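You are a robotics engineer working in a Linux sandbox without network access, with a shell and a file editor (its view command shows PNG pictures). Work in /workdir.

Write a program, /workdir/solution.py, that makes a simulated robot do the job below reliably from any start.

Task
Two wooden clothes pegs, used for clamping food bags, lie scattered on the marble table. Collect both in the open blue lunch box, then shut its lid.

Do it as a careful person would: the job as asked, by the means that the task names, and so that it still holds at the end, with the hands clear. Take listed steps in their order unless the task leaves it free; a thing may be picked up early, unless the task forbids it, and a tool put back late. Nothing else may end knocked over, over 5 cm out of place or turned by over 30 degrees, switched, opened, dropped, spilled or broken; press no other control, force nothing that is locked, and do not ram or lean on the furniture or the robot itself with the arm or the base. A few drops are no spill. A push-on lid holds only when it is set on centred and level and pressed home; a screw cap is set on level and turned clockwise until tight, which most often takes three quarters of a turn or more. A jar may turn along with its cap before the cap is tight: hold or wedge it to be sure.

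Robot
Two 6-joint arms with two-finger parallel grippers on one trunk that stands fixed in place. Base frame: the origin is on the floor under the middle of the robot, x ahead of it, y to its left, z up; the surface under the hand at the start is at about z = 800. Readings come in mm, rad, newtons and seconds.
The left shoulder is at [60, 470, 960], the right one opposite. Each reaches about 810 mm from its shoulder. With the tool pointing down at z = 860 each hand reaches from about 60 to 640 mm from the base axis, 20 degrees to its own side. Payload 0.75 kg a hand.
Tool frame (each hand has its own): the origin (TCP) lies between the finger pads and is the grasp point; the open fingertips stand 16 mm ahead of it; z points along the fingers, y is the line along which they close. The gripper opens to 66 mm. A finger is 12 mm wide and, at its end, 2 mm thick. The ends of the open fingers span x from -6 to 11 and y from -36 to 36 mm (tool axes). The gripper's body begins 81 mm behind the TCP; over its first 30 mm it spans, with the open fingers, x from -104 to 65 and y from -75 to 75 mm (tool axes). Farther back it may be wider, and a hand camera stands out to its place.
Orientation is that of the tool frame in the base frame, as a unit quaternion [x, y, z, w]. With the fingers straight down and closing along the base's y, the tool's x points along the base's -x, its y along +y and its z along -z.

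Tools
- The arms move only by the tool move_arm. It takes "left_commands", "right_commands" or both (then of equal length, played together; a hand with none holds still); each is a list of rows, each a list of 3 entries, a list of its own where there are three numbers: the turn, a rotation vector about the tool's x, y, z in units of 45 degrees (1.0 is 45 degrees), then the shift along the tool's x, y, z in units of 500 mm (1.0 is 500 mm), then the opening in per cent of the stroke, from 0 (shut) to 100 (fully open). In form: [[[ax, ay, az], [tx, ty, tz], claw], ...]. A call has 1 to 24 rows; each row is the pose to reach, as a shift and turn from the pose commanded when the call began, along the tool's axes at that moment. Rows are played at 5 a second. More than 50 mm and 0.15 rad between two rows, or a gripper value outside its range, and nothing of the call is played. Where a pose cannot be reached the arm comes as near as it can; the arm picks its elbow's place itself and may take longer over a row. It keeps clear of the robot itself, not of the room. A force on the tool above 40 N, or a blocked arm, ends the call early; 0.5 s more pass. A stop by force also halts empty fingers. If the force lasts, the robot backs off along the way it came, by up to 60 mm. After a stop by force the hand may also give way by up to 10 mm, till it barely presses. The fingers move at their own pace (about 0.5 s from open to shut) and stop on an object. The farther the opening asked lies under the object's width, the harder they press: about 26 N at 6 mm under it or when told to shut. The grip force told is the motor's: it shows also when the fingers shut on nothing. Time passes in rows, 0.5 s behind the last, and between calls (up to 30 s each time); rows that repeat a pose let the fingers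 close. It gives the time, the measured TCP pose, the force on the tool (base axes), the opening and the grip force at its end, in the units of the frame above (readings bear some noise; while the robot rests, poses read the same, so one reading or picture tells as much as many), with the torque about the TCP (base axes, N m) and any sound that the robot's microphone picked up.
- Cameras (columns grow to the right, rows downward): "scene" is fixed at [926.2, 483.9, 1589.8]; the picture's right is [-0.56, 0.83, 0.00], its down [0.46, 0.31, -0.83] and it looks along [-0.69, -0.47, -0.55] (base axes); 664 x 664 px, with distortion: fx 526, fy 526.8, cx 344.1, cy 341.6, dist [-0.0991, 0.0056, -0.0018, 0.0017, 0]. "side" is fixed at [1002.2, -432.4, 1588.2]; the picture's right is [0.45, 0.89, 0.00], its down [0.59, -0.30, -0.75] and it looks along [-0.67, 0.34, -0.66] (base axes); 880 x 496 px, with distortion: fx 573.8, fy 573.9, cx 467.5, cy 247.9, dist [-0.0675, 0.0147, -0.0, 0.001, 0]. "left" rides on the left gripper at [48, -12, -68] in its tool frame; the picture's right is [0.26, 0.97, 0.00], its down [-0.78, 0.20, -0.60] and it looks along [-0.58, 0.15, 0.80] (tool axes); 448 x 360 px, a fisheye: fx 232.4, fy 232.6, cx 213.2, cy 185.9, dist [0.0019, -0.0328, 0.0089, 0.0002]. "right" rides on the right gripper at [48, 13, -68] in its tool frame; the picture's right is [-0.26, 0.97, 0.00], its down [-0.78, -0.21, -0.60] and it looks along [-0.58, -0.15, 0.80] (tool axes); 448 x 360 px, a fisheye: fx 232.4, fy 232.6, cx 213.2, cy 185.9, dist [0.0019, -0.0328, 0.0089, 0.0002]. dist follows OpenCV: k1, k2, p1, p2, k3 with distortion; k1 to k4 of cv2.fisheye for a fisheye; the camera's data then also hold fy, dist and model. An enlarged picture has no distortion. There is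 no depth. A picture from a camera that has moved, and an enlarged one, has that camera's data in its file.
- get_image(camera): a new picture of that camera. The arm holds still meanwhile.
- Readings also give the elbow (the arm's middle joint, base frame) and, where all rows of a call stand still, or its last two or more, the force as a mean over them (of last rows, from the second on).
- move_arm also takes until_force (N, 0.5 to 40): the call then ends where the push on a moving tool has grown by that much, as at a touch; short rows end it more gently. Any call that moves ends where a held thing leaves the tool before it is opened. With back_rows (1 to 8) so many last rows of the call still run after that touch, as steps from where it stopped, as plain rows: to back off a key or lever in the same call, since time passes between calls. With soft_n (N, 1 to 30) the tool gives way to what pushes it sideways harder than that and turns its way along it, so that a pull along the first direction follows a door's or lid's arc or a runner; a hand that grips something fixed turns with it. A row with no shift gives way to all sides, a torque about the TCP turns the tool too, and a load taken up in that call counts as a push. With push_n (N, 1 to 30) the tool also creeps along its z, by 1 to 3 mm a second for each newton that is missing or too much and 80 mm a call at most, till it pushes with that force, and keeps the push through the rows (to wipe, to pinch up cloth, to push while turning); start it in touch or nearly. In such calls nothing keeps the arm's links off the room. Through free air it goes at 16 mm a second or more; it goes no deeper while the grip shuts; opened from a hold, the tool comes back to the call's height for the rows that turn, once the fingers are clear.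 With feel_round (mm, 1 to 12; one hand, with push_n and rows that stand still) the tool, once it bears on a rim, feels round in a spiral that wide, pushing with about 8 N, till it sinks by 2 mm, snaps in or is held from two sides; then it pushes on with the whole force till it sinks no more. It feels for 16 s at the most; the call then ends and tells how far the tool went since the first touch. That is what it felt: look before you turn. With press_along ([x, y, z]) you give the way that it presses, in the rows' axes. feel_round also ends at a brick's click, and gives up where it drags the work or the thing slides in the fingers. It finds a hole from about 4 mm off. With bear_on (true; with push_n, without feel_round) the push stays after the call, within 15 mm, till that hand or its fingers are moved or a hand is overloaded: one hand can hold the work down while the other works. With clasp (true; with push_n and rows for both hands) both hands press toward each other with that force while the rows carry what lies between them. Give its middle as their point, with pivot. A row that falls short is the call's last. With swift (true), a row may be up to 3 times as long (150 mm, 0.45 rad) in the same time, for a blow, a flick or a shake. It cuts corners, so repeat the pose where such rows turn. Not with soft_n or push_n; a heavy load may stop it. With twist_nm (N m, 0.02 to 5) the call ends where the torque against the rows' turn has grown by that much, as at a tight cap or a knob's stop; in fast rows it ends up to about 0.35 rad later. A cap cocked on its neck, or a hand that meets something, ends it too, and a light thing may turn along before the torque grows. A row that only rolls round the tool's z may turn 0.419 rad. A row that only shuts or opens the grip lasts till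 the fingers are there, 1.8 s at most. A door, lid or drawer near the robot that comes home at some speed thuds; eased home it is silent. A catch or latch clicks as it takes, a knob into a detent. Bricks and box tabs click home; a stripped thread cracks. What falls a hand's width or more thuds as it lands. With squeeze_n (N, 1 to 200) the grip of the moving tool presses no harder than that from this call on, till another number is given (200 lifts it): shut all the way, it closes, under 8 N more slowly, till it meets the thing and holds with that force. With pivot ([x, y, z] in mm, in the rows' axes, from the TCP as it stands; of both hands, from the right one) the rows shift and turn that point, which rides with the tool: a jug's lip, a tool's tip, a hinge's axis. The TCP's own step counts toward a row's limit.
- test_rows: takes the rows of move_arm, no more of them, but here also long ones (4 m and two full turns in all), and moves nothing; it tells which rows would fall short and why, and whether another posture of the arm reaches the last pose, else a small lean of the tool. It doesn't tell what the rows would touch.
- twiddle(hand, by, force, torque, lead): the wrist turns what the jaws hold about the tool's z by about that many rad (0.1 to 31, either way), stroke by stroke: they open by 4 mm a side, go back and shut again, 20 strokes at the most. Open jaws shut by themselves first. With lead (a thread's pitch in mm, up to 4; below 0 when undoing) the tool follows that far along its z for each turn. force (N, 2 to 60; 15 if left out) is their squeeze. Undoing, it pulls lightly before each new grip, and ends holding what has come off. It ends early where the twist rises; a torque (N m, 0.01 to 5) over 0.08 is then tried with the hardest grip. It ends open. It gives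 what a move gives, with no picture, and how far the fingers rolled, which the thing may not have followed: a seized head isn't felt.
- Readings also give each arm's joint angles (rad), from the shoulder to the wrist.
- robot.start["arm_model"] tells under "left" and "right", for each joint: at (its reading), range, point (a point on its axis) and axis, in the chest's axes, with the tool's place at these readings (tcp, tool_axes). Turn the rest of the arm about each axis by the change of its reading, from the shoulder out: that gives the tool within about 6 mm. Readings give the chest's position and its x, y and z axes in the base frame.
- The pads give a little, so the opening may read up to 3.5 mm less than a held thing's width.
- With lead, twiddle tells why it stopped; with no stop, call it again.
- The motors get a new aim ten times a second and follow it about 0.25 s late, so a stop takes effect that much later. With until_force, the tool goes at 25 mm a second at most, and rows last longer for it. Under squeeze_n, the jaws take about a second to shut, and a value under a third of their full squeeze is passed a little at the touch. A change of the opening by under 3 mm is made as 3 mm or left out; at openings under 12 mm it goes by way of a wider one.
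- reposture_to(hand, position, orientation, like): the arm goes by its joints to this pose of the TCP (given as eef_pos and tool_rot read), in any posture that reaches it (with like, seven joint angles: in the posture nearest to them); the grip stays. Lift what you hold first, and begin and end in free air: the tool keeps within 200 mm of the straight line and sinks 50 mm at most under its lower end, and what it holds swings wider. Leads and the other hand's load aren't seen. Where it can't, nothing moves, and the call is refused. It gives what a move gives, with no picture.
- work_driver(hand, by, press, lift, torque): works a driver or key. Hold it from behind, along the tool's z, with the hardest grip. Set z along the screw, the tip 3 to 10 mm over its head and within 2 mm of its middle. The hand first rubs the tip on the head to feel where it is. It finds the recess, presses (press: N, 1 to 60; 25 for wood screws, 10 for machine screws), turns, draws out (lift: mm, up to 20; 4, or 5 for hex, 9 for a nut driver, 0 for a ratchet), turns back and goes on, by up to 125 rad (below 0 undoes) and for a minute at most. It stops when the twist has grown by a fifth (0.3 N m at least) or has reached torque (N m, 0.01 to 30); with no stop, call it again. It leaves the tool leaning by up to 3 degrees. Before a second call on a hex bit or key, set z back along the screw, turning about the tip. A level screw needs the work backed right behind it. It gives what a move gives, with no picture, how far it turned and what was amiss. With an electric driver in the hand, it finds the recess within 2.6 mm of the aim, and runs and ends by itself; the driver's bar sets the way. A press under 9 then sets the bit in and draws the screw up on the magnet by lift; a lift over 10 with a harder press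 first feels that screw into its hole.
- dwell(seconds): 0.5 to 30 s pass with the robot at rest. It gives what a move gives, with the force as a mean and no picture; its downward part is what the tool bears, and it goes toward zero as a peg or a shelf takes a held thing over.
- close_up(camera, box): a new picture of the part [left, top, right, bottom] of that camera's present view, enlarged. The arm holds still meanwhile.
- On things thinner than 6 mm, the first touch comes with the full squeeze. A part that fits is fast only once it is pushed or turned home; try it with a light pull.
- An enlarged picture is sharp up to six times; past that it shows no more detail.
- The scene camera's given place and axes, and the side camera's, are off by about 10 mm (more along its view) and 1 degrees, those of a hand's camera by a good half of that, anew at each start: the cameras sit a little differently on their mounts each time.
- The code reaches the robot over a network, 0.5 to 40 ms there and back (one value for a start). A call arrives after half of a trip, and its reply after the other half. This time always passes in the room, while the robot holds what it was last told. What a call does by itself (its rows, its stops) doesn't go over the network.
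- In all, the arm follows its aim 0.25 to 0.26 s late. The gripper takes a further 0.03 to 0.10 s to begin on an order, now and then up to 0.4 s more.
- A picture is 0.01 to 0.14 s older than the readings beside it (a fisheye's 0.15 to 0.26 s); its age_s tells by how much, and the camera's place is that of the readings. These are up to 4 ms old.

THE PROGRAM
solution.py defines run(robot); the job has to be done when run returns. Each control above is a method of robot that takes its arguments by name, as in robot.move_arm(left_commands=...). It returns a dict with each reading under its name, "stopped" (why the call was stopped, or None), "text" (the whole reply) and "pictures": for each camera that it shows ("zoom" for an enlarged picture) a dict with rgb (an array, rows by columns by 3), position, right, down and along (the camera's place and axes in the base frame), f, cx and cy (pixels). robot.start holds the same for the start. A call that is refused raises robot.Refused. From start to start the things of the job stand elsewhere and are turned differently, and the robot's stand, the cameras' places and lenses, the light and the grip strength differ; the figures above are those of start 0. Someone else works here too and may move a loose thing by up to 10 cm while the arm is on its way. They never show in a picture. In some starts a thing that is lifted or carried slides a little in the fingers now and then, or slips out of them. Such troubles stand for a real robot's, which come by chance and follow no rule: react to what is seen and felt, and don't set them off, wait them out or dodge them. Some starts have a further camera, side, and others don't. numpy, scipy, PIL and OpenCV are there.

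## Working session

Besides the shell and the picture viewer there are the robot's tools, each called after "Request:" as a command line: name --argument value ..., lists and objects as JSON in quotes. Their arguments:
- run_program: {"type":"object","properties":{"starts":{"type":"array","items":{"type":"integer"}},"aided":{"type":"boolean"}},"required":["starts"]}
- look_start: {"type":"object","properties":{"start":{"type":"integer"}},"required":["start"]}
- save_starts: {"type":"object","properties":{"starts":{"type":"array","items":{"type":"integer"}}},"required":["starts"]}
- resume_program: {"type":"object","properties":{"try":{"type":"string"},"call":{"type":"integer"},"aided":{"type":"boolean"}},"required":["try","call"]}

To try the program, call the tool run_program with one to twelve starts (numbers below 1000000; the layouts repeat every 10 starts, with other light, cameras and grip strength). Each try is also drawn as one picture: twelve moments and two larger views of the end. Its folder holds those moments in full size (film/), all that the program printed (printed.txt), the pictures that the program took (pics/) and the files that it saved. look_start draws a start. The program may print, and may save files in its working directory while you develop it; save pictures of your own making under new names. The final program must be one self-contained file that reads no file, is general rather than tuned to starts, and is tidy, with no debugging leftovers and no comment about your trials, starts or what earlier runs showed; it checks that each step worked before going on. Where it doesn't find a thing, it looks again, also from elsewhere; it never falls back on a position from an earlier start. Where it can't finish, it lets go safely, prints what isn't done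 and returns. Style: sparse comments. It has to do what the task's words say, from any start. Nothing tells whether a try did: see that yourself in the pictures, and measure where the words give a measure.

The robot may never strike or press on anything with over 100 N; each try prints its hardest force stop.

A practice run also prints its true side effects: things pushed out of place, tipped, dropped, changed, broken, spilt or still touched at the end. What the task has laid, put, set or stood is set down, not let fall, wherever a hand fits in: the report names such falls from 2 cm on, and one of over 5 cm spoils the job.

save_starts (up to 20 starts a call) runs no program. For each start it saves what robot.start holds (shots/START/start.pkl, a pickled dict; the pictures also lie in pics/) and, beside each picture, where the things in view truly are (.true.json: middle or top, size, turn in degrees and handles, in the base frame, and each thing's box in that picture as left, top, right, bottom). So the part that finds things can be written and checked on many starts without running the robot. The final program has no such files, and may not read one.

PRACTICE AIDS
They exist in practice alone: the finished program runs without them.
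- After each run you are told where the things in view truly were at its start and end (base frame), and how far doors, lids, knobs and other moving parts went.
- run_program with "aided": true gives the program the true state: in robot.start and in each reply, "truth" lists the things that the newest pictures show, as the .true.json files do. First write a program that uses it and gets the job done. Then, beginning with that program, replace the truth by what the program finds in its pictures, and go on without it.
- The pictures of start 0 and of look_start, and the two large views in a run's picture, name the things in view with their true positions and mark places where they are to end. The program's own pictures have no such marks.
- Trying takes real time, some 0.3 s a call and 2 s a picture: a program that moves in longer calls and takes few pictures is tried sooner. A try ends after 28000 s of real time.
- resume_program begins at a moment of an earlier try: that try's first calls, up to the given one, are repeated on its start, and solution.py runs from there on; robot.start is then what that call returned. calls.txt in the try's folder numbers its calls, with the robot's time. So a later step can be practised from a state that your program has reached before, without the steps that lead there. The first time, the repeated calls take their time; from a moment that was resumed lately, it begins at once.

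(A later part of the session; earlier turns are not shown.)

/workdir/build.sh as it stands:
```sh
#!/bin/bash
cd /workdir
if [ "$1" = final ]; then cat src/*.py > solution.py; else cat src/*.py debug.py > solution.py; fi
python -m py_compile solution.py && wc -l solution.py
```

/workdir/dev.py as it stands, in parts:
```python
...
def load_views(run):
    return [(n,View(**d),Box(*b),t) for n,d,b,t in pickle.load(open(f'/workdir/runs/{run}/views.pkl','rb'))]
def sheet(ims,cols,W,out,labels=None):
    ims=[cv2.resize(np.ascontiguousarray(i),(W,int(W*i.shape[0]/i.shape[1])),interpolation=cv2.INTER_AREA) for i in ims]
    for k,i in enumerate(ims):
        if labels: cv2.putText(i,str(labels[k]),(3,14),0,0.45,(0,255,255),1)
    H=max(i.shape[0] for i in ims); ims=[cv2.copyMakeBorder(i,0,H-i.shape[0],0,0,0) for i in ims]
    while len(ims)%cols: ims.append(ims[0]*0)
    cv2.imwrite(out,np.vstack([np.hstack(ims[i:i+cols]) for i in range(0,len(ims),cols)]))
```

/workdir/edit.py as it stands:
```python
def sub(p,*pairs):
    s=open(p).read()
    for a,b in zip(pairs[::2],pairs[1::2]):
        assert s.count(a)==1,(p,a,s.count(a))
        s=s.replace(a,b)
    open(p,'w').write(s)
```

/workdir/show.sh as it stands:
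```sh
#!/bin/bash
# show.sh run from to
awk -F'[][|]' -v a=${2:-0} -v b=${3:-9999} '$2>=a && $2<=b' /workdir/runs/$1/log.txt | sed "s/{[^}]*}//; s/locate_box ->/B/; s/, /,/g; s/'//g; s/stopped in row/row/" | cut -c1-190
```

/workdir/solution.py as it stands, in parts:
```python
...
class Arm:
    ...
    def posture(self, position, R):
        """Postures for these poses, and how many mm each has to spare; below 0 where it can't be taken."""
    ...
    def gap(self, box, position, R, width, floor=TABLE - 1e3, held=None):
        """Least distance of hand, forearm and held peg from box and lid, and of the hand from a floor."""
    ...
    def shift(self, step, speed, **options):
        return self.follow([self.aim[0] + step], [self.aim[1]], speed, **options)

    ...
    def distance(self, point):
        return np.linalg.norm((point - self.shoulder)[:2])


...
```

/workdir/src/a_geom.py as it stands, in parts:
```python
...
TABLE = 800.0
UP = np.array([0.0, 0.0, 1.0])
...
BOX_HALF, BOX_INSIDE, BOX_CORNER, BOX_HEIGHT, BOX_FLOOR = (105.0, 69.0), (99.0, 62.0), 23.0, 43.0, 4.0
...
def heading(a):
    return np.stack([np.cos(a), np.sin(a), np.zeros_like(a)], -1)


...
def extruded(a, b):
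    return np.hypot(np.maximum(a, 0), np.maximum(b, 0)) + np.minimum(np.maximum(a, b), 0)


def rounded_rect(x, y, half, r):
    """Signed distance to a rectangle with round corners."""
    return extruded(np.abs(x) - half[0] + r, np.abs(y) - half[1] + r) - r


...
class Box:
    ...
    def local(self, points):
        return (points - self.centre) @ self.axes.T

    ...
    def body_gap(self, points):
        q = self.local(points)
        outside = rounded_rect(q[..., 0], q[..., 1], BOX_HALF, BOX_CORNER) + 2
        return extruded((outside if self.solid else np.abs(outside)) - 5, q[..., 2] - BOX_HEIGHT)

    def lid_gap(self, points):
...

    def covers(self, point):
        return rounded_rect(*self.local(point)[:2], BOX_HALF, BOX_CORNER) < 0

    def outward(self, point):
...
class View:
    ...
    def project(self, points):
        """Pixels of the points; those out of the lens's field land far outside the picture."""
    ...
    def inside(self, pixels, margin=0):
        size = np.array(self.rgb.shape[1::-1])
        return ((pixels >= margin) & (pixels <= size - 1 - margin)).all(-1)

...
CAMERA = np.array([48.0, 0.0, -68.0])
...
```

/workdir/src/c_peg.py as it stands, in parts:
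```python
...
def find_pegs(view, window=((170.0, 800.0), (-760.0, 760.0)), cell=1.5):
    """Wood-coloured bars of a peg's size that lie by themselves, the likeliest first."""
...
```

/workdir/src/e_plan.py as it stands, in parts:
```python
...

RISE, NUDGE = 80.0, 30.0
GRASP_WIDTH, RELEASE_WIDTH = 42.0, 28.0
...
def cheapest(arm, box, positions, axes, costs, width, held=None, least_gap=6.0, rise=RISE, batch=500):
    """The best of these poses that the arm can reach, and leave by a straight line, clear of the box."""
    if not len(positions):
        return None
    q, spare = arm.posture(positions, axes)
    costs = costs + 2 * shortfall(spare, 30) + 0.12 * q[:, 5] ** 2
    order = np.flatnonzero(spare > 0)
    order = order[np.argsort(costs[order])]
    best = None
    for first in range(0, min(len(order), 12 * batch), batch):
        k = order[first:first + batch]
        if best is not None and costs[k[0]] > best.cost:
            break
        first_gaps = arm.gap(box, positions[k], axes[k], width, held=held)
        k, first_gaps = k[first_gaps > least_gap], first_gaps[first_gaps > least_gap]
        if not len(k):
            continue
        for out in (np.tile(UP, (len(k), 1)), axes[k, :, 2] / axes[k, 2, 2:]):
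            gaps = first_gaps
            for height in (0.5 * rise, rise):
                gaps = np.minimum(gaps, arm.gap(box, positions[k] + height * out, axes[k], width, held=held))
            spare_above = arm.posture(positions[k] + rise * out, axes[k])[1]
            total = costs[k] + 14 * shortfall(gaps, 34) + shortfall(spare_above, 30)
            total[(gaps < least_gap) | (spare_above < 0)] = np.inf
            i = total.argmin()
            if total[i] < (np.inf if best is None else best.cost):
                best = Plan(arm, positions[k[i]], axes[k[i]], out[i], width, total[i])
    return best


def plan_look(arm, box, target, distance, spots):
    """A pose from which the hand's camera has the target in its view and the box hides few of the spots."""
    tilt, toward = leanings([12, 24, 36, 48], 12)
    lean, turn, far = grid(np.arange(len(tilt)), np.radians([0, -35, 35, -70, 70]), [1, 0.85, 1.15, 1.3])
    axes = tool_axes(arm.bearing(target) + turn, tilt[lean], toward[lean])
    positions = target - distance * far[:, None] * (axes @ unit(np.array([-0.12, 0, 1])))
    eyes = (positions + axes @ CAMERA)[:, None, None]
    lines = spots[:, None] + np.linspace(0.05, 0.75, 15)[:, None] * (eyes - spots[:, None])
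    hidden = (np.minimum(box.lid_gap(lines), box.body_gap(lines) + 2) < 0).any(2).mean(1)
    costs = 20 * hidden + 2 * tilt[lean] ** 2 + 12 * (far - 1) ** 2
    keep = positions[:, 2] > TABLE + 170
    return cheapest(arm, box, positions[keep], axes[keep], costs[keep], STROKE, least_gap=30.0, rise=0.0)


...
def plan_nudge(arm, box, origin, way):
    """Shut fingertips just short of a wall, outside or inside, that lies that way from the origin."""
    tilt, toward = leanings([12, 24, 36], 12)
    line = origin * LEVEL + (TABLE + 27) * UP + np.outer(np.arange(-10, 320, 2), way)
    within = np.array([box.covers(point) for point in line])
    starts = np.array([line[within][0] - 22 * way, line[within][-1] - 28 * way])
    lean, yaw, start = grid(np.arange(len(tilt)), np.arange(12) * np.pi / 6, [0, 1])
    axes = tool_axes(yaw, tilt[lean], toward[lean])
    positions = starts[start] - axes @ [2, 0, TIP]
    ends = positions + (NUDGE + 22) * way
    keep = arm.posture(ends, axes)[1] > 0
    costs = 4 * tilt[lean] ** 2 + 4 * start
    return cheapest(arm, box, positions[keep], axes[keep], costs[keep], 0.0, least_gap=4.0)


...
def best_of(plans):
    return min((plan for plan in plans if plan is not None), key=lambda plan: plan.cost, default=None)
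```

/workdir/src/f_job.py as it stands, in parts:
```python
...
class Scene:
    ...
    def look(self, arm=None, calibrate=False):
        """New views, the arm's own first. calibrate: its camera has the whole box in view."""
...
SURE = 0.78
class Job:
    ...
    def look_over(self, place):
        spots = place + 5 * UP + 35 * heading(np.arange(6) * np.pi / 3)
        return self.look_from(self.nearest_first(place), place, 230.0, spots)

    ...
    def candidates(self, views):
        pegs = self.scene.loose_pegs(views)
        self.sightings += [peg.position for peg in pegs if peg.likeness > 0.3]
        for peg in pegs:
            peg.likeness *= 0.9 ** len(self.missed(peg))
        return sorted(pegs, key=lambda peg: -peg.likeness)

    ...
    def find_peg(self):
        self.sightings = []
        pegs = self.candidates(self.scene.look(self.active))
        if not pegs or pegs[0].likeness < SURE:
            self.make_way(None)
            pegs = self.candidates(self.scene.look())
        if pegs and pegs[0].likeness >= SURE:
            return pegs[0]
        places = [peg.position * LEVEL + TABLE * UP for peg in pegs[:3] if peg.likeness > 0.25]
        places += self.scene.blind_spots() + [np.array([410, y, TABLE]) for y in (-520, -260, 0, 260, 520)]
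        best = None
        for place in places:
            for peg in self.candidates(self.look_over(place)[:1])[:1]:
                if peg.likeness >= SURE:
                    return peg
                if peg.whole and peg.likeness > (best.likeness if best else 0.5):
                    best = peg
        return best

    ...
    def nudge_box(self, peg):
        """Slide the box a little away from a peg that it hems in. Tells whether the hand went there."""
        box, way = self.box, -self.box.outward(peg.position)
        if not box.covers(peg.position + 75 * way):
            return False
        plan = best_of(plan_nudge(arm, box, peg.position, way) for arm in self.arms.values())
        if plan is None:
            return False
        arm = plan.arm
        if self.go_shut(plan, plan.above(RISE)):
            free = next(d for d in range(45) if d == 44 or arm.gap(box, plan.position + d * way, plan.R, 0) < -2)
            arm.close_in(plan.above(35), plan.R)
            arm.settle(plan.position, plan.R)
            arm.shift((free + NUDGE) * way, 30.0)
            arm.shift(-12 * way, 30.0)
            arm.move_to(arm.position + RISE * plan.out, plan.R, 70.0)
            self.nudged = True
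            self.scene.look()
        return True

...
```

Request:
run_program --starts '[90,92,95,97,99]' --aided true

```text
start 90: the program ran to its end; ended at 169 s after 141 calls; force stops 0; side effects: none; picture: runs/020_start90/film.png
truly, at the start (base frame, mm): clothes peg middle [404.0, -16.0, 805.0], turned 146.0 degrees; lunch box middle [334.0, -299.0, 821.0], turned 158.0 degrees; clothes peg middle [435.0, -495.0, 805.0], turned 129.0 degrees; lunch box lid middle [291.0, -403.0, 910.0], turned to 105.0 degrees (shut 0.0, open 105.0); dial middle [570.0, 420.0, 848.0], turned to 0.0 degrees (shut 0.0, open 355.0); banana middle [550.0, 580.0, 819.0], turned -78.0 degrees; kitchen timer middle [570.0, 420.0, 817.0], turned -102.0 degrees
truly, at the end (base frame, mm): clothes peg middle [403.0, -258.0, 805.0], turned -21.0 degrees; lunch box middle [331.0, -306.0, 822.0], turned 156.0 degrees; clothes peg middle [357.0, -328.0, 809.0], turned 154.0 degrees; lunch box lid middle [285.0, -408.0, 910.0], turned to 105.0 degrees (shut 0.0, open 105.0); banana middle [550.0, 580.0, 819.0], turned -78.0 degrees; dial middle [570.0, 420.0, 848.0], turned to 0.0 degrees (shut 0.0, open 355.0); lolly stick middle [564.0, -435.0, 821.0], turned -87.0 degrees; kitchen timer middle [570.0, 420.0, 817.0], turned -102.0 degrees; lolly stick middle [584.0, -435.0, 821.0], turned -92.0 degrees; teaspoon middle [580.0, -570.0, 807.0], turned 5.0 degrees; lolly stick middle [605.0, -435.0, 821.0], turned -88.0 degrees; saucer middle [595.0, -435.0, 810.0], turned -90.0 degrees; lolly stick middle [626.0, -435.0, 821.0], turned -94.0 degrees
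truly, parts that move: lunch box lid turns from 0 (shut) to 105 (open) degrees: 105 at the start, 105 to 105 on the way, 105 at the end; dial turns from 0 (shut) to 355 (open) degrees: 0 at the start, 0 to 0 on the way, 0 at the end; linen drawer slides from 0 (shut) to 340 (open) mm: 0 at the start, 0 to 0 on the way, 0 at the end
Not done: the pegs are not both in the box and its lid is open (a peg was not found or could not be picked up).

start 92: the program ran to its end; ended at 253 s after 189 calls; force stops 0; side effects: none; picture: runs/020_start92/film.png
truly, at the start (base frame, mm): clothes peg middle [445.0, 291.0, 805.0], turned -137.0 degrees; lunch box middle [411.0, -50.0, 821.0], turned -111.0 degrees; clothes peg middle [484.0, -251.0, 805.0], turned -37.0 degrees; lunch box lid middle [516.0, -90.0, 910.0], turned to 105.0 degrees (shut 0.0, open 105.0)
truly, at the end (base frame, mm): clothes peg middle [436.0, -34.0, 809.0], turned 91.0 degrees; lunch box middle [409.0, -69.0, 821.0], turned -105.0 degrees; clothes peg middle [405.0, -89.0, 809.0], turned 75.0 degrees; lunch box lid middle [406.0, -68.0, 867.0], turned to -0.0 degrees (shut 0.0, open 105.0); dial middle [620.0, 520.0, 848.0], turned to 0.0 degrees (shut 0.0, open 355.0); kitchen timer middle [620.0, 520.0, 817.0], turned -102.0 degrees; banana middle [600.0, 680.0, 819.0], turned -78.0 degrees; teaspoon middle [630.0, -470.0, 807.0], turned 5.0 degrees; lolly stick middle [614.0, -335.0, 821.0], turned -87.0 degrees
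truly, parts that move: lunch box lid turns from 0 (shut) to 105 (open) degrees: 105 at the start, -0 to 105 on the way, -0 at the end; dial turns from 0 (shut) to 355 (open) degrees: 0 at the start, 0 to 0 on the way, 0 at the end; cutlery drawer slides from 0 (shut) to 340 (open) mm: 0 at the start, 0 to 0 on the way, 0 at the end; linen drawer slides from 0 (shut) to 340 (open) mm: 0 at the start, 0 to 0 on the way, 0 at the end
Both pegs are in the lunch box and its lid is shut.

start 95: the program ran to its end; ended at 232 s after 181 calls; force stops 0; side effects: none; picture: runs/020_start95/film.png
truly, at the start (base frame, mm): clothes peg middle [561.0, 273.0, 805.0], turned -91.0 degrees; lunch box middle [432.0, 150.0, 821.0], turned 93.0 degrees; clothes peg middle [460.0, -39.0, 805.0], turned -8.0 degrees; lunch box lid middle [320.0, 144.0, 910.0], turned to 105.0 degrees (shut 0.0, open 105.0)
truly, at the end (base frame, mm): clothes peg middle [440.0, 154.0, 809.0], turned 177.0 degrees; lunch box middle [435.0, 108.0, 821.0], turned 88.0 degrees; clothes peg middle [445.0, 96.0, 809.0], turned -91.0 degrees; lunch box lid middle [437.0, 108.0, 867.0], turned to -0.0 degrees (shut 0.0, open 105.0); dial middle [620.0, 470.0, 848.0], turned to 0.0 degrees (shut 0.0, open 355.0); kitchen timer middle [620.0, 470.0, 817.0], turned -102.0 degrees; lolly stick middle [614.0, -385.0, 821.0], turned -87.0 degrees
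truly, parts that move: lunch box lid turns from 0 (shut) to 105 (open) degrees: 105 at the start, -0 to 105 on the way, -0 at the end; linen drawer slides from 0 (shut) to 340 (open) mm: 0 at the start, 0 to 0 on the way, 0 at the end; dial turns from 0 (shut) to 355 (open) degrees: 0 at the start, 0 to 0 on the way, 0 at the end; cutlery drawer slides from 0 (shut) to 340 (open) mm: 0 at the start, 0 to 0 on the way, 0 at the end
Both pegs are in the lunch box and its lid is shut.

start 97: the program ran to its end; ended at 260 s after 197 calls; force stops 0; side effects: freezer box was pushed out of place; picture: runs/020_start97/film.png
truly, at the start (base frame, mm): clothes peg middle [537.0, 56.0, 805.0], turned 132.0 degrees; lunch box middle [439.0, -128.0, 821.0], turned 109.0 degrees; clothes peg middle [358.0, -337.0, 805.0], turned -176.0 degrees; lunch box lid middle [334.0, -165.0, 910.0], turned to 105.0 degrees (shut 0.0, open 105.0); lolly stick middle [614.0, -435.0, 821.0], turned -87.0 degrees; lolly stick middle [634.0, -435.0, 821.0], turned -92.0 degrees; lolly stick middle [655.0, -435.0, 821.0], turned -88.0 degrees; saucer middle [645.0, -435.0, 810.0], turned -90.0 degrees; lolly stick middle [676.0, -435.0, 821.0], turned -94.0 degrees
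truly, at the end (base frame, mm): clothes peg middle [465.0, -226.0, 809.0], turned -170.0 degrees; lunch box middle [455.0, -182.0, 821.0], turned 102.0 degrees; clothes peg middle [446.0, -162.0, 809.0], turned -77.0 degrees; lunch box lid middle [457.0, -181.0, 867.0], turned to -0.0 degrees (shut 0.0, open 105.0); lolly stick middle [614.0, -435.0, 821.0], turned -87.0 degrees; kitchen timer middle [620.0, 420.0, 817.0], turned -102.0 degrees; lolly stick middle [634.0, -435.0, 821.0], turned -92.0 degrees
truly, parts that move: lunch box lid turns from 0 (shut) to 105 (open) degrees: 105 at the start, -0 to 105 on the way, -0 at the end; dial turns from 0 (shut) to 355 (open) degrees: 0 at the start, 0 to 0 on the way, 0 at the end; linen drawer slides from 0 (shut) to 340 (open) mm: 0 at the start, 0 to 0 on the way, 0 at the end
Both pegs are in the lunch box and its lid is shut.

start 99: the program ran to its end; ended at 193 s after 151 calls; force stops 0; side effects: none; picture: runs/020_start99/film.png
truly, at the start (base frame, mm): clothes peg middle [380.0, 153.0, 805.0], turned -83.0 degrees; lunch box middle [465.0, -11.0, 821.0], turned -88.0 degrees; clothes peg middle [419.0, -174.0, 805.0], turned -11.0 degrees; lunch box lid middle [577.0, -8.0, 910.0], turned to 105.0 degrees (shut 0.0, open 105.0)
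truly, at the end (base frame, mm): clothes peg middle [483.0, 12.0, 809.0], turned -89.0 degrees; lunch box middle [482.0, -11.0, 821.0], turned -90.0 degrees; clothes peg middle [486.0, -50.0, 809.0], turned 56.0 degrees; lunch box lid middle [479.0, -11.0, 867.0], turned to -0.0 degrees (shut 0.0, open 105.0); dial middle [620.0, 570.0, 848.0], turned to 0.0 degrees (shut 0.0, open 355.0); kitchen timer middle [620.0, 570.0, 817.0], turned -102.0 degrees
truly, parts that move: lunch box lid turns from 0 (shut) to 105 (open) degrees: 105 at the start, -0 to 105 on the way, -0 at the end; dial turns from 0 (shut) to 355 (open) degrees: 0 at the start, 0 to 0 on the way, 0 at the end; linen drawer slides from 0 (shut) to 340 (open) mm: 0 at the start, 0 to 0 on the way, 0 at the end
Both pegs are in the lunch box and its lid is shut.
```

```bash
cd /workdir && python brief.py 020; for s in 90 92 95 97 99; do echo == $s; ./show.sh 020_start$s | grep -E -A1 "INJ|nudge|go_shut" | grep -v "^--" | cut -c1-130 | head -12; done
```

```text
90 | c4.0 !sight18 | c2.2 t1 Gr11.1 t4 N(0,0) | c3.0 | c3.4 t0 Gr11.1 P(c2.1,g21) t-2 N(1,1048) findNone N(1,1664)
92 | c2.4 t0 Gl10.9 t-9 N(0,0) | c3.1 t-1 Gr11.2 P(c2.0,g24) t-6 N(1,1336) find0.72 | cNone | c19.9 t-2 Gl10.9 P(c7.1,g20) t1 N(2,2820) | Ar3.5 | Ar0.0 click t-9
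95 q0.81@0 | c3.4 t-3 Gl11.1 t-2 N(0,0) | c11.3 t1 Gl11.0 P(c2.8,g21) t-5 N(1,1436) find0.75 | cNone | c13.7 t-1 Gl11.2 P(c2.9,g24) t-2 N(2,2620) | Al0.4 | Al0.3 click t-8
97 | c12.8 t-1 Gl11.0 t0 N(0,0) | c7.3 !sight61 N(0,0) | c2.1 t0 Gr11.0 P(c2.1,g23) t-4 N(1,1284) | cNone | c11.1 t3 Gr11.0 P(c3.1,g24) t-10 N(2,2356) q0.91@181 | Ar0.6 | Ar0.0 click t-5
99 | c3.7 t0 Gl11.1 t0 N(0,0) | cNone | c29.2 t1 Gl11.1 P(c3.0,g23) t-8 N(1,1436) | c6.6 t4 Gr11.1 P(c4.3,g20) t1 N(2,2592) | Ar9.9 | Ar0.7 t-2 click
== 90
[51|64] INJECTED NEAR WALL [-50,-92,0]
[52|67] travel -> (right,[300,-327,1108],off,[5,5,-1],[0,0,0])
== 92
[42|60] INJECTED NEAR WALL [-128,-10,0]
[43|62] travel -> (left,[342,68,1072],off,[2,-4,-6],[1,1,0])
[123|160] nudge_box [-115,-16,5]
[123|160] go_shut left [432,85,842] c4.8 tilt24 roll21
[125|166] travel -> (left,[432,85,922],off,[-1,6,1],[0,1,0])
[136|178] nudge_box -> (True,[-136,-13,5])
[136|178] choose_grasp -> left [428,73,821] c19.9 tilt22 roll21
[166|214] go_shut right [549,-190,928] c3.5 tilt42 roll35
[168|220] travel -> (left,[299,544,1110],off,[2,2,-5],[-2,0,0])
[178|235] go_shut right [362,-53,893] c0.0 tilt0 roll0
[179|239] travel -> (right,[362,-53,973],off,[8,-4,6],[3,-1,-1])
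== 95
[35|53] INJECTED NEAR WALL [128,-10,0]
[36|56] travel -> (left,[355,200,1096],off,[2,-2,-11],[1,1,0])
[115|144] nudge_box [117,2,5]
[115|144] go_shut left [441,275,842] c4.5 tilt24 roll24
[117|149] travel -> (left,[441,275,922],off,[2,-3,-3],[-3,-3,0])
[127|160] nudge_box -> (True,[144,5,5])
[127|160] choose_grasp -> left [457,265,820] c13.7 tilt14 roll14
[157|195] go_shut left [275,110,949] c0.4 tilt42 roll40
[160|203] travel -> (left,[227,94,1005],off,[5,-2,-10],[-4,-6,1])
[170|215] go_shut left [485,107,893] c0.3 tilt8 roll2
[171|218] travel -> (left,[485,107,973],off,[6,-2,11],[-3,-6,0])
== 97
[43|60] INJECTED NEAR WALL [128,-10,0]
[44|63] travel -> (left,[336,31,1038],off,[3,2,-13],[-1,-1,0])
[131|164] nudge_box [117,-1,5]
[131|164] go_shut left [417,-8,839] c5.6 tilt36 roll31
[133|169] travel -> (left,[417,-8,919],off,[0,-1,6],[-3,-2,-1])
[144|181] nudge_box -> (True,[154,10,5])
[144|181] choose_grasp -> right [417,-25,820] c11.1 tilt14 roll12
[176|226] go_shut right [290,-207,948] c0.6 tilt42 roll42
[178|233] travel -> (right,[240,-207,1004],off,[3,0,-8],[2,-2,0])
[187|244] go_shut right [501,-167,893] c0.0 tilt0 roll0
[188|247] travel -> (right,[501,-167,973],off,[1,3,6],[3,-2,0])
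== 99
[36|48] INJECTED NEAR WALL [-50,-92,0]
[37|50] travel -> (left,[410,125,1072],off,[1,-1,-14],[0,1,0])
[43|52] nudge_box [-48,-75,5]
[43|52] go_shut left [372,52,842] c4.3 tilt24 roll24
[45|57] travel -> (left,[372,52,922],off,[2,0,7],[-1,-1,1])
[56|69] nudge_box -> (True,[-46,-90,5])
[56|69] choose_grasp -> left [388,52,820] c29.2 tilt22 roll22
[124|152] go_shut right [678,-77,920] c9.9 tilt55 roll37
[127|158] travel -> (right,[659,-135,963],off,[-3,-2,7],[1,1,0])
[135|169] go_shut right [445,-18,893] c0.7 tilt8 roll2
[136|173] travel -> (right,[445,-18,973],off,[1,0,9],[1,0,0])
```

```bash
cd /workdir && export OMP_NUM_THREADS=1 OPENBLAS_NUM_THREADS=1 && cat > t_v.py <<'EOF'
from dev import *
run,a,b=sys.argv[1],int(sys.argv[2]),int(sys.argv[3]); P=np.array([float(sys.argv[4]),float(sys.argv[5]),805])
ims=[];lab=[]
for n,v,box,t in load_views(run):
    if not a<=n<=b: continue
    px=v.project(P)
    if not v.inside(px,5): continue
    if not v.on_hand and len([l for l in lab if v.camera in l])>=2: continue
    f=[p for p in find_pegs(v) if np.linalg.norm(p.position-P)<45]
    r=70 if v.on_hand else 50
    im=cv2.getRectSubPix(v.rgb[:,:,::-1].copy(),(2*r,2*r),tuple(px.tolist()))
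    ims.append(im); lab.append(f"{n}{v.camera} "+(f"k{f[0].likeness:.2f} L{f[0].length:.0f} w{int(f[0].whole)} c{int(box.covers(f[0].position))}" if f else '-'))
sheet(ims,4,250,'/tmp/v.png',lab)
EOF
python t_v.py 020_start90 75 141 410 -256
```

```text
(no output)
```

View /tmp/v.png

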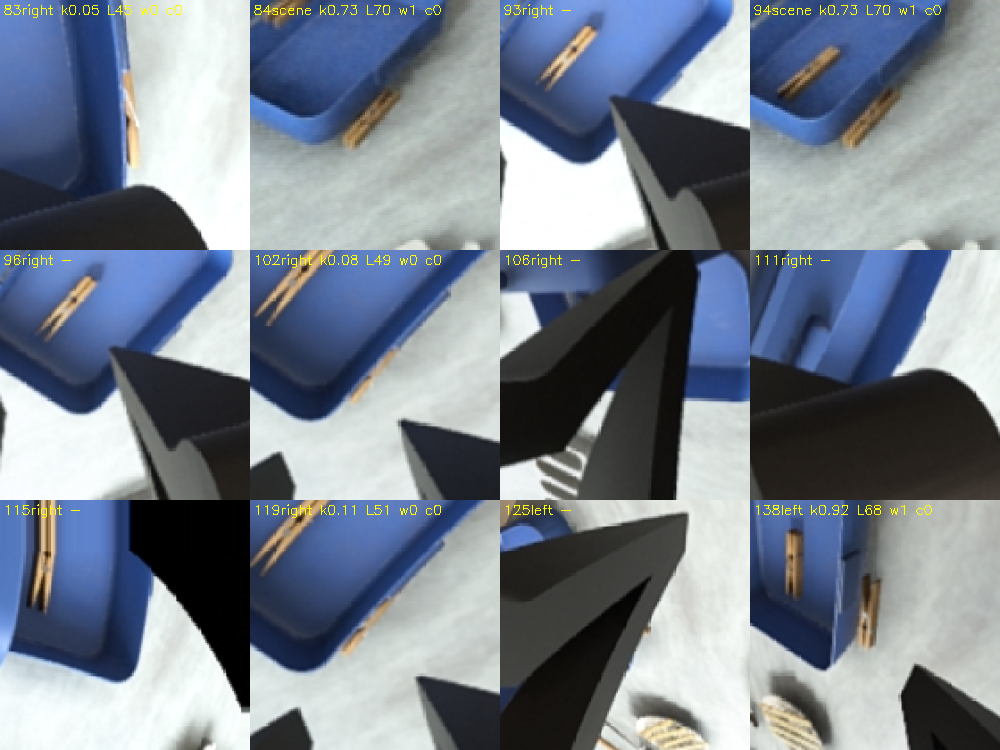

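```bash
cd /workdir && python - <<'EOF'
from edit import sub
sub('src/a_geom.py','''    def covers(self, point):
        return rounded_rect(*self.local(point)[:2], BOX_HALF, BOX_CORNER) < 0
''','''    def distance(self, points):
        """From the box's outline, as seen from above; below 0 inside it."""
        q = self.local(points)
        return rounded_rect(q[..., 0], q[..., 1], BOX_HALF, BOX_CORNER)

    def covers(self, points):
        return self.distance(points) < 0
''','''        q = self.local(points)
        outside = rounded_rect(q[..., 0], q[..., 1], BOX_HALF, BOX_CORNER) + 2
        return extruded((outside if self.solid else np.abs(outside)) - 5, q[..., 2] - BOX_HEIGHT)
''','''        outside = self.distance(points) + 2
        return extruded((outside if self.solid else np.abs(outside)) - 5, points[..., 2] - TABLE - BOX_HEIGHT)
''')
sub('src/e_plan.py','''    within = np.array([box.covers(point) for point in line])
    starts = np.array([line[within][0] - 22 * way, line[within][-1] - 28 * way])
''','''    starts = line[box.covers(line)][[0, -1]] - np.outer([22, 28], way)
''','''    ends = positions + (NUDGE + 22) * way
    keep = arm.posture(ends, axes)[1] > 0
''','''    keep = arm.posture(positions + 2 * NUDGE * way, axes)[1] > 0
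''','RISE, NUDGE = 80.0, 30.0','RISE, NUDGE = 80.0, 23.0',
'''    eyes = (positions + axes @ CAMERA)[:, None, None]
''','''    eyes = (positions + axes @ CAMERA)[:, None, None]
    box = replace(box, solid=not box.covers(target))
''')
sub('src/f_job.py','''        if not box.covers(peg.position + 75 * way):
            return False
        plan = best_of(plan_nudge(arm, box, peg.position, way) for arm in self.arms.values())
        if plan is None:
''','''        near = box.distance(peg.position) < 75
        plan = best_of(plan_nudge(arm, box, peg.position, way) for arm in self.arms.values() if near)
        if plan is None:
''','''            free = next(d for d in range(45) if d == 44 or arm.gap(box, plan.position + d * way, plan.R, 0) < -2)
''','''            box, self.nudged = self.box, True
''','''            arm.shift((free + NUDGE) * way, 30.0)
            arm.shift(-12 * way, 30.0)
''','''            for step in (22, 8, 8, 8, 8, 8):
                arm.shift(step * way, 30.0)
                self.scene.look(arm)
                if self.box.distance(peg.position) - box.distance(peg.position) > NUDGE:
                    break
            arm.shift(-12 * way, 30.0)
''','''            self.nudged = True
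            self.scene.look()
''','''            self.scene.look()
''','''        spots = place + 5 * UP + 35 * heading(np.arange(6) * np.pi / 3)
''','''        spots = place + 5 * UP + np.tile([[6], [35]], (6, 1)) * heading(np.arange(12) * np.pi / 6)
''','''        best = None
        for place in places:
            for peg in self.candidates(self.look_over(place)[:1])[:1]:
                if peg.likeness >= SURE:
                    return peg
                if peg.whole and peg.likeness > (best.likeness if best else 0.5):
                    best = peg
        return best
''','''        for place in places:
            pegs += self.candidates(self.look_over(place)[:1])
            if any(peg.likeness >= SURE for peg in pegs):
                break
        likely = [peg for peg in pegs if peg.whole and peg.likeness > 0.5]
        return max(likely, key=lambda peg: peg.likeness, default=None)
''')
EOF
./build.sh && cat inj3.py >> solution.py; grep -n "def find_peg" -A20 src/f_job.py
```

```text
1527 solution.py
191:    def find_peg(self):
192-        self.sightings = []
193-        pegs = self.candidates(self.scene.look(self.active))
194-        if not pegs or pegs[0].likeness < SURE:
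195-            self.make_way(None)
196-            pegs = self.candidates(self.scene.look())
197-        if pegs and pegs[0].likeness >= SURE:
198-            return pegs[0]
199-        places = [peg.position * LEVEL + TABLE * UP for peg in pegs[:3] if peg.likeness > 0.25]
200-        places += self.scene.blind_spots() + [np.array([410, y, TABLE]) for y in (-520, -260, 0, 260, 520)]
201-        for place in places:
202-            pegs += self.candidates(self.look_over(place)[:1])
203-            if any(peg.likeness >= SURE for peg in pegs):
204-                break
205-        likely = [peg for peg in pegs if peg.whole and peg.likeness > 0.5]
206-        return max(likely, key=lambda peg: peg.likeness, default=None)
207-
208-    def count_in_box(self):
209-        arms = sorted(self.nearest_first(self.box.centre), key=lambda arm: arm is not self.active)
210-        views = self.look_into_box(arms)[:1]
211-        if not views:
```

```bash
cd /workdir && python - <<'EOF'
from edit import sub
sub('src/f_job.py','''        for place in places:
            pegs +=''','''        # from afar, a peg that touches the box never looks sure
        pegs = [peg for peg in pegs if self.box.distance(peg.position) < 30]
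        for place in places:
            pegs +=''')
EOF
./build.sh && cat inj3.py >> solution.py
```

```text
1529 solution.py
```

Request:
run_program --starts '[90,97,91,93,96,98]' --aided true

```text
start 90: the program ran to its end; ended at 535 s after 446 calls; force stops 0; side effects: none; picture: runs/021_start90/film.png
truly, at the start (base frame, mm): clothes peg middle [404.0, -16.0, 805.0], turned 146.0 degrees; lunch box middle [334.0, -299.0, 821.0], turned 158.0 degrees; clothes peg middle [435.0, -495.0, 805.0], turned 129.0 degrees; lunch box lid middle [291.0, -403.0, 910.0], turned to 105.0 degrees (shut 0.0, open 105.0); dial middle [570.0, 420.0, 848.0], turned to 0.0 degrees (shut 0.0, open 355.0); banana middle [550.0, 580.0, 819.0], turned -78.0 degrees; kitchen timer middle [570.0, 420.0, 817.0], turned -102.0 degrees
truly, at the end (base frame, mm): clothes peg middle [326.0, -309.0, 809.0], turned -21.0 degrees; lunch box middle [305.0, -293.0, 821.0], turned 161.0 degrees; clothes peg middle [256.0, -276.0, 809.0], turned 102.0 degrees; lunch box lid middle [306.0, -291.0, 867.0], turned to -0.0 degrees (shut 0.0, open 105.0); banana middle [550.0, 580.0, 819.0], turned -78.0 degrees; dial middle [570.0, 420.0, 848.0], turned to 0.0 degrees (shut 0.0, open 355.0); lolly stick middle [564.0, -435.0, 821.0], turned -87.0 degrees; lolly stick middle [584.0, -435.0, 821.0], turned -92.0 degrees; kitchen timer middle [570.0, 420.0, 817.0], turned -102.0 degrees; teaspoon middle [580.0, -570.0, 807.0], turned 5.0 degrees; lolly stick middle [605.0, -435.0, 821.0], turned -88.0 degrees; saucer middle [595.0, -435.0, 810.0], turned -90.0 degrees; lolly stick middle [626.0, -435.0, 821.0], turned -94.0 degrees
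truly, parts that move: lunch box lid turns from 0 (shut) to 105 (open) degrees: 105 at the start, -0 to 105 on the way, -0 at the end; dial turns from 0 (shut) to 355 (open) degrees: 0 at the start, 0 to 0 on the way, 0 at the end; linen drawer slides from 0 (shut) to 340 (open) mm: 0 at the start, 0 to 0 on the way, 0 at the end
Both pegs are in the lunch box and its lid is shut.

start 97: the program ran to its end; ended at 272 s after 212 calls; force stops 0; side effects: none; picture: runs/021_start97/film.png
truly, at the start (base frame, mm): clothes peg middle [537.0, 56.0, 805.0], turned 132.0 degrees; lunch box middle [439.0, -128.0, 821.0], turned 109.0 degrees; clothes peg middle [358.0, -337.0, 805.0], turned -176.0 degrees; lunch box lid middle [334.0, -165.0, 910.0], turned to 105.0 degrees (shut 0.0, open 105.0); lolly stick middle [614.0, -435.0, 821.0], turned -87.0 degrees; lolly stick middle [634.0, -435.0, 821.0], turned -92.0 degrees; lolly stick middle [655.0, -435.0, 821.0], turned -88.0 degrees; saucer middle [645.0, -435.0, 810.0], turned -90.0 degrees; lolly stick middle [676.0, -435.0, 821.0], turned -94.0 degrees
truly, at the end (base frame, mm): clothes peg middle [464.0, -205.0, 809.0], turned 162.0 degrees; lunch box middle [458.0, -159.0, 821.0], turned 105.0 degrees; clothes peg middle [447.0, -137.0, 809.0], turned -73.0 degrees; lunch box lid middle [460.0, -159.0, 867.0], turned to -0.0 degrees (shut 0.0, open 105.0); lolly stick middle [614.0, -435.0, 821.0], turned -87.0 degrees; lolly stick middle [634.0, -435.0, 821.0], turned -92.0 degrees; teaspoon middle [630.0, -570.0, 807.0], turned 5.0 degrees
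truly, parts that move: lunch box lid turns from 0 (shut) to 105 (open) degrees: 105 at the start, -0 to 105 on the way, -0 at the end; dial turns from 0 (shut) to 355 (open) degrees: 0 at the start, 0 to 0 on the way, 0 at the end; linen drawer slides from 0 (shut) to 340 (open) mm: 0 at the start, 0 to 0 on the way, 0 at the end
Both pegs are in the lunch box and its lid is shut.

start 91: the program ran to its end; ended at 156 s after 124 calls; force stops 0; side effects: bag peg on the floor; picture: runs/021_start91/film.png
truly, at the start (base frame, mm): clothes peg middle [456.0, 343.0, 805.0], turned -41.0 degrees; lunch box middle [437.0, -56.0, 821.0], turned -7.0 degrees; clothes peg middle [465.0, -248.0, 805.0], turned 72.0 degrees; lunch box lid middle [451.0, 55.0, 910.0], turned to 105.0 degrees (shut 0.0, open 105.0)
truly, at the end (base frame, mm): clothes peg middle [410.0, -69.0, 809.0], turned -1.0 degrees; lunch box middle [439.0, -56.0, 822.0], turned -7.0 degrees; clothes peg middle [278.0, 50.0, 6.0], turned 45.0 degrees; lunch box lid middle [452.0, 55.0, 910.0], turned to 105.0 degrees (shut 0.0, open 105.0)
truly, parts that move: lunch box lid turns from 0 (shut) to 105 (open) degrees: 105 at the start, 105 to 105 on the way, 105 at the end; dial turns from 0 (shut) to 355 (open) degrees: 0 at the start, 0 to 0 on the way, 0 at the end; linen drawer slides from 0 (shut) to 340 (open) mm: 0 at the start, 0 to 0 on the way, 0 at the end; cutlery drawer slides from 0 (shut) to 340 (open) mm: 0 at the start, 0 to 0 on the way, 0 at the end
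Not done: the pegs are not both in the box and its lid is open (a peg was not found or could not be picked up).

start 93: the program ran to its end; ended at 240 s after 184 calls; force stops 0; side effects: none; picture: runs/021_start93/film.png
truly, at the start (base frame, mm): clothes peg middle [386.0, 278.0, 805.0], turned 167.0 degrees; lunch box middle [346.0, 3.0, 821.0], turned 158.0 degrees; clothes peg middle [472.0, -180.0, 805.0], turned 158.0 degrees; lunch box lid middle [304.0, -101.0, 910.0], turned to 105.0 degrees (shut 0.0, open 105.0)
truly, at the end (base frame, mm): clothes peg middle [298.0, 28.0, 809.0], turned 162.0 degrees; lunch box middle [309.0, 19.0, 821.0], turned 161.0 degrees; clothes peg middle [351.0, 8.0, 809.0], turned 72.0 degrees; lunch box lid middle [310.0, 22.0, 867.0], turned to -0.0 degrees (shut 0.0, open 105.0); dial middle [570.0, 470.0, 848.0], turned to 0.0 degrees (shut 0.0, open 355.0); banana middle [550.0, 630.0, 819.0], turned -78.0 degrees; kitchen timer middle [570.0, 470.0, 817.0], turned -102.0 degrees; lolly stick middle [564.0, -385.0, 821.0], turned -87.0 degrees; teaspoon middle [580.0, -520.0, 807.0], turned 5.0 degrees; lolly stick middle [584.0, -385.0, 821.0], turned -92.0 degrees; lolly stick middle [605.0, -385.0, 821.0], turned -88.0 degrees; saucer middle [595.0, -385.0, 810.0], turned -90.0 degrees
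truly, parts that move: lunch box lid turns from 0 (shut) to 105 (open) degrees: 105 at the start, -0 to 105 on the way, -0 at the end; dial turns from 0 (shut) to 355 (open) degrees: 0 at the start, 0 to 0 on the way, 0 at the end
Both pegs are in the lunch box and its lid is shut.

start 96: the program ran to its end; ended at 238 s after 178 calls; force stops 0; side effects: none; picture: runs/021_start96/film.png
truly, at the start (base frame, mm): clothes peg middle [468.0, 72.0, 805.0], turned -23.0 degrees; lunch box middle [367.0, -124.0, 821.0], turned -50.0 degrees; clothes peg middle [289.0, -427.0, 805.0], turned 162.0 degrees; lunch box lid middle [452.0, -51.0, 910.0], turned to 105.0 degrees (shut 0.0, open 105.0); lolly stick middle [564.0, -335.0, 821.0], turned -87.0 degrees; lolly stick middle [584.0, -335.0, 821.0], turned -92.0 degrees; lolly stick middle [605.0, -335.0, 821.0], turned -88.0 degrees; saucer middle [595.0, -335.0, 810.0], turned -90.0 degrees; teaspoon middle [580.0, -470.0, 807.0], turned 5.0 degrees; lolly stick middle [626.0, -335.0, 821.0], turned -94.0 degrees; silicone spatula middle [620.0, -570.0, 806.0], turned -8.0 degrees
truly, at the end (base frame, mm): clothes peg middle [315.0, -94.0, 809.0], turned -150.0 degrees; lunch box middle [342.0, -94.0, 821.0], turned -57.0 degrees; clothes peg middle [367.0, -139.0, 809.0], turned 79.0 degrees; lunch box lid middle [340.0, -95.0, 867.0], turned to -0.0 degrees (shut 0.0, open 105.0); dial middle [570.0, 520.0, 848.0], turned to 0.0 degrees (shut 0.0, open 355.0); banana middle [550.0, 680.0, 819.0], turned -78.0 degrees; kitchen timer middle [570.0, 520.0, 817.0], turned -102.0 degrees; teaspoon middle [580.0, -470.0, 807.0], turned 5.0 degrees; lolly stick middle [564.0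, -335.0, 821.0], turned -87.0 degrees; lolly stick middle [584.0, -335.0, 821.0], turned -92.0 degrees
truly, parts that move: lunch box lid turns from 0 (shut) to 105 (open) degrees: 105 at the start, -0 to 105 on the way, -0 at the end; dial turns from 0 (shut) to 355 (open) degrees: 0 at the start, 0 to 0 on the way, 0 at the end
Both pegs are in the lunch box and its lid is shut.

start 98: the program ran to its end; ended at 242 s after 183 calls; force stops 0; side effects: none; picture: runs/021_start98/film.png
truly, at the start (base frame, mm): clothes peg middle [432.0, 292.0, 805.0], turned -101.0 degrees; lunch box middle [421.0, 19.0, 821.0], turned 39.0 degrees; clothes peg middle [468.0, -217.0, 805.0], turned -51.0 degrees; lunch box lid middle [351.0, 106.0, 910.0], turned to 105.0 degrees (shut 0.0, open 105.0)
truly, at the end (base frame, mm): clothes peg middle [453.0, 27.0, 809.0], turned 82.0 degrees; lunch box middle [402.0, 10.0, 821.0], turned 36.0 degrees; clothes peg middle [381.0, 9.0, 809.0], turned -147.0 degrees; lunch box lid middle [404.0, 8.0, 867.0], turned to -0.0 degrees (shut 0.0, open 105.0); dial middle [620.0, 520.0, 848.0], turned to 0.0 degrees (shut 0.0, open 355.0); kitchen timer middle [620.0, 520.0, 817.0], turned -102.0 degrees; teaspoon middle [630.0, -470.0, 807.0], turned 5.0 degrees; lolly stick middle [614.0, -335.0, 821.0], turned -87.0 degrees
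truly, parts that move: lunch box lid turns from 0 (shut) to 105 (open) degrees: 105 at the start, -0 to 105 on the way, -0 at the end; dial turns from 0 (shut) to 355 (open) degrees: 0 at the start, 0 to 0 on the way, 0 at the end; linen drawer slides from 0 (shut) to 340 (open) mm: 0 at the start, 0 to 0 on the way, 0 at the end; cutlery drawer slides from 0 (shut) to 340 (open) mm: 0 at the start, 0 to 0 on the way, 0 at the end
Both pegs are in the lunch box and its lid is shut.
```

```bash
cd /workdir && python brief.py 021 | cut -c1-900; ./show.sh 021_start91 24 50
```

```text
90 | c4.0 t-1 Gr11.1 t3 N(0,0) | c2.2 t1 Gr11.1 P(c2.0,g22) t-1 N(1,1024) q0.89@87 find0.74 | cNone q0.84@122 | cNone | cNone q0.81@130 | cNone N(1,1088) q0.87@152 find0.66 | cNone q0.8@187 | cNone | cNone q0.8@195 | cNone N(1,1072) q0.88@217 find0.60 | cNone q0.79@252 | cNone | cNone q0.79@260 | cNone N(1,868) q0.89@282 find0.54 | cNone q0.79@317 | cNone q0.81@321 q0.83@327 q0.7@331 q0.66@335 q0.83@339 | c16.9 | c14.1 q0.89@351 N(1,1076) find0.64 | c15.6 t6 Gr11.1 P(c2.9,g23) t-11 N(2,2188) | Ar0.2 | Ar0.0 click t-7
91 | c2.3 t1 Gr10.9 t-7 <34:'heard: thud, thud'> N(0,0) | c8.3 t-1 Gl10.9 P(c8.0,g13) t1 N(1,1296) findNone N(1,1296)
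93 | c4.0 t1 Gr11.2 t3 N(0,0) | c1.8 | c1.9 t0 Gl11.2 P(c2.0,g24) t-5 N(1,1104) find0.89 | c36.4 | c11.5 t8 Gr11.2 P(c4.5,g23) t-15 N(2,2692) | Ar0.7 | Al0.0 click t-7
96 | c2.2 t0 Gr10.8 t0 N(0,0) | c12.8 | c6.7 t-2 Gl11.1 P(c7.6,g23) t-14 N(1,1340) | c37.7 | c12.7 t2 Gr10.8 P(c4.1,g20) t-9 N(2,2400) | Al0.8 | Ar0.0 click t-4
97 | c12.8 t0 Gl11.0 t0 N(0,0) | c6.9 !sight62 N(0,0) | c2.1 t0 Gr11.0 P(c2.2,g22) t-4 N(1,1332) | cNone | c16.8 t5 Gr11.0 P(c4.1,g24) t-12 N(2,2356) | Ar0.6 | Ar0.2 t-3 click
98 | c2.6 !sight24 | c7.1 t-1 Gl11.1 t2 N(0,0) | c2.9 t0 Gr10.9 P(c2.7,g25) t-6 N(1,1228) | c40.4 | c15.6 t-2 Gl11.1 P(c6.3,g17) t-8 N(2,2632) | Al0.3 | Ar0.4 click t-7
[25|35] travel -> (right,[300,-49,899],off,[3,1,8],[1,-1,0])
[28|36] B [434,-58,353,104] q0.98  true[437,-56,-7] 105.0 right[0,2,3][-2.3,-3.5,4.4]
[32|42]    reply [row 8 (right hand): touch]
[32|42] touch_down -> ([2,-1,-7],F,[-2,-2,1])
[34|46]    reply [heard: thud,thud]
[34|46] INJECTED NEAR WALL [-128,-10,0]
[35|48] travel -> (right,[387,-115,1096],off,[0,4,-14],[-1,0,0])
[38|49] B [437,-57,354,104] q0.97  true[440,-56,-6] 105.0 right[1,0,3][-3.1,-2.7,3.4]
[38|49] count_in_box -> (0,0)
[41|50] B [437,-57,354,104] q0.97  true[440,-56,-6] 105.0 right[1,0,3][-3.1,-2.6,3.2]
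[41|50] find_peg -> [457,344] 139 L70 k0.99 err[1,1,0] -0
[41|50] choose_grasp -> left [457,343,818] c8.3 tilt7 roll2
[42|55] travel -> (right,[299,-544,1110],off,[4,1,-5],[1,-1,0])
[44|60] travel -> (left,[327,37,1073],off,[1,5,-1],[0,1,0])
[47|61] B [437,-57,354,104] q0.98  true[440,-56,-6] 105.0 left[-2,3,-1][2.8,-0.3,-2.1]
[50|66] travel -> (left,[457,343,898],off,[0,-3,1],[-1,0,0])
```

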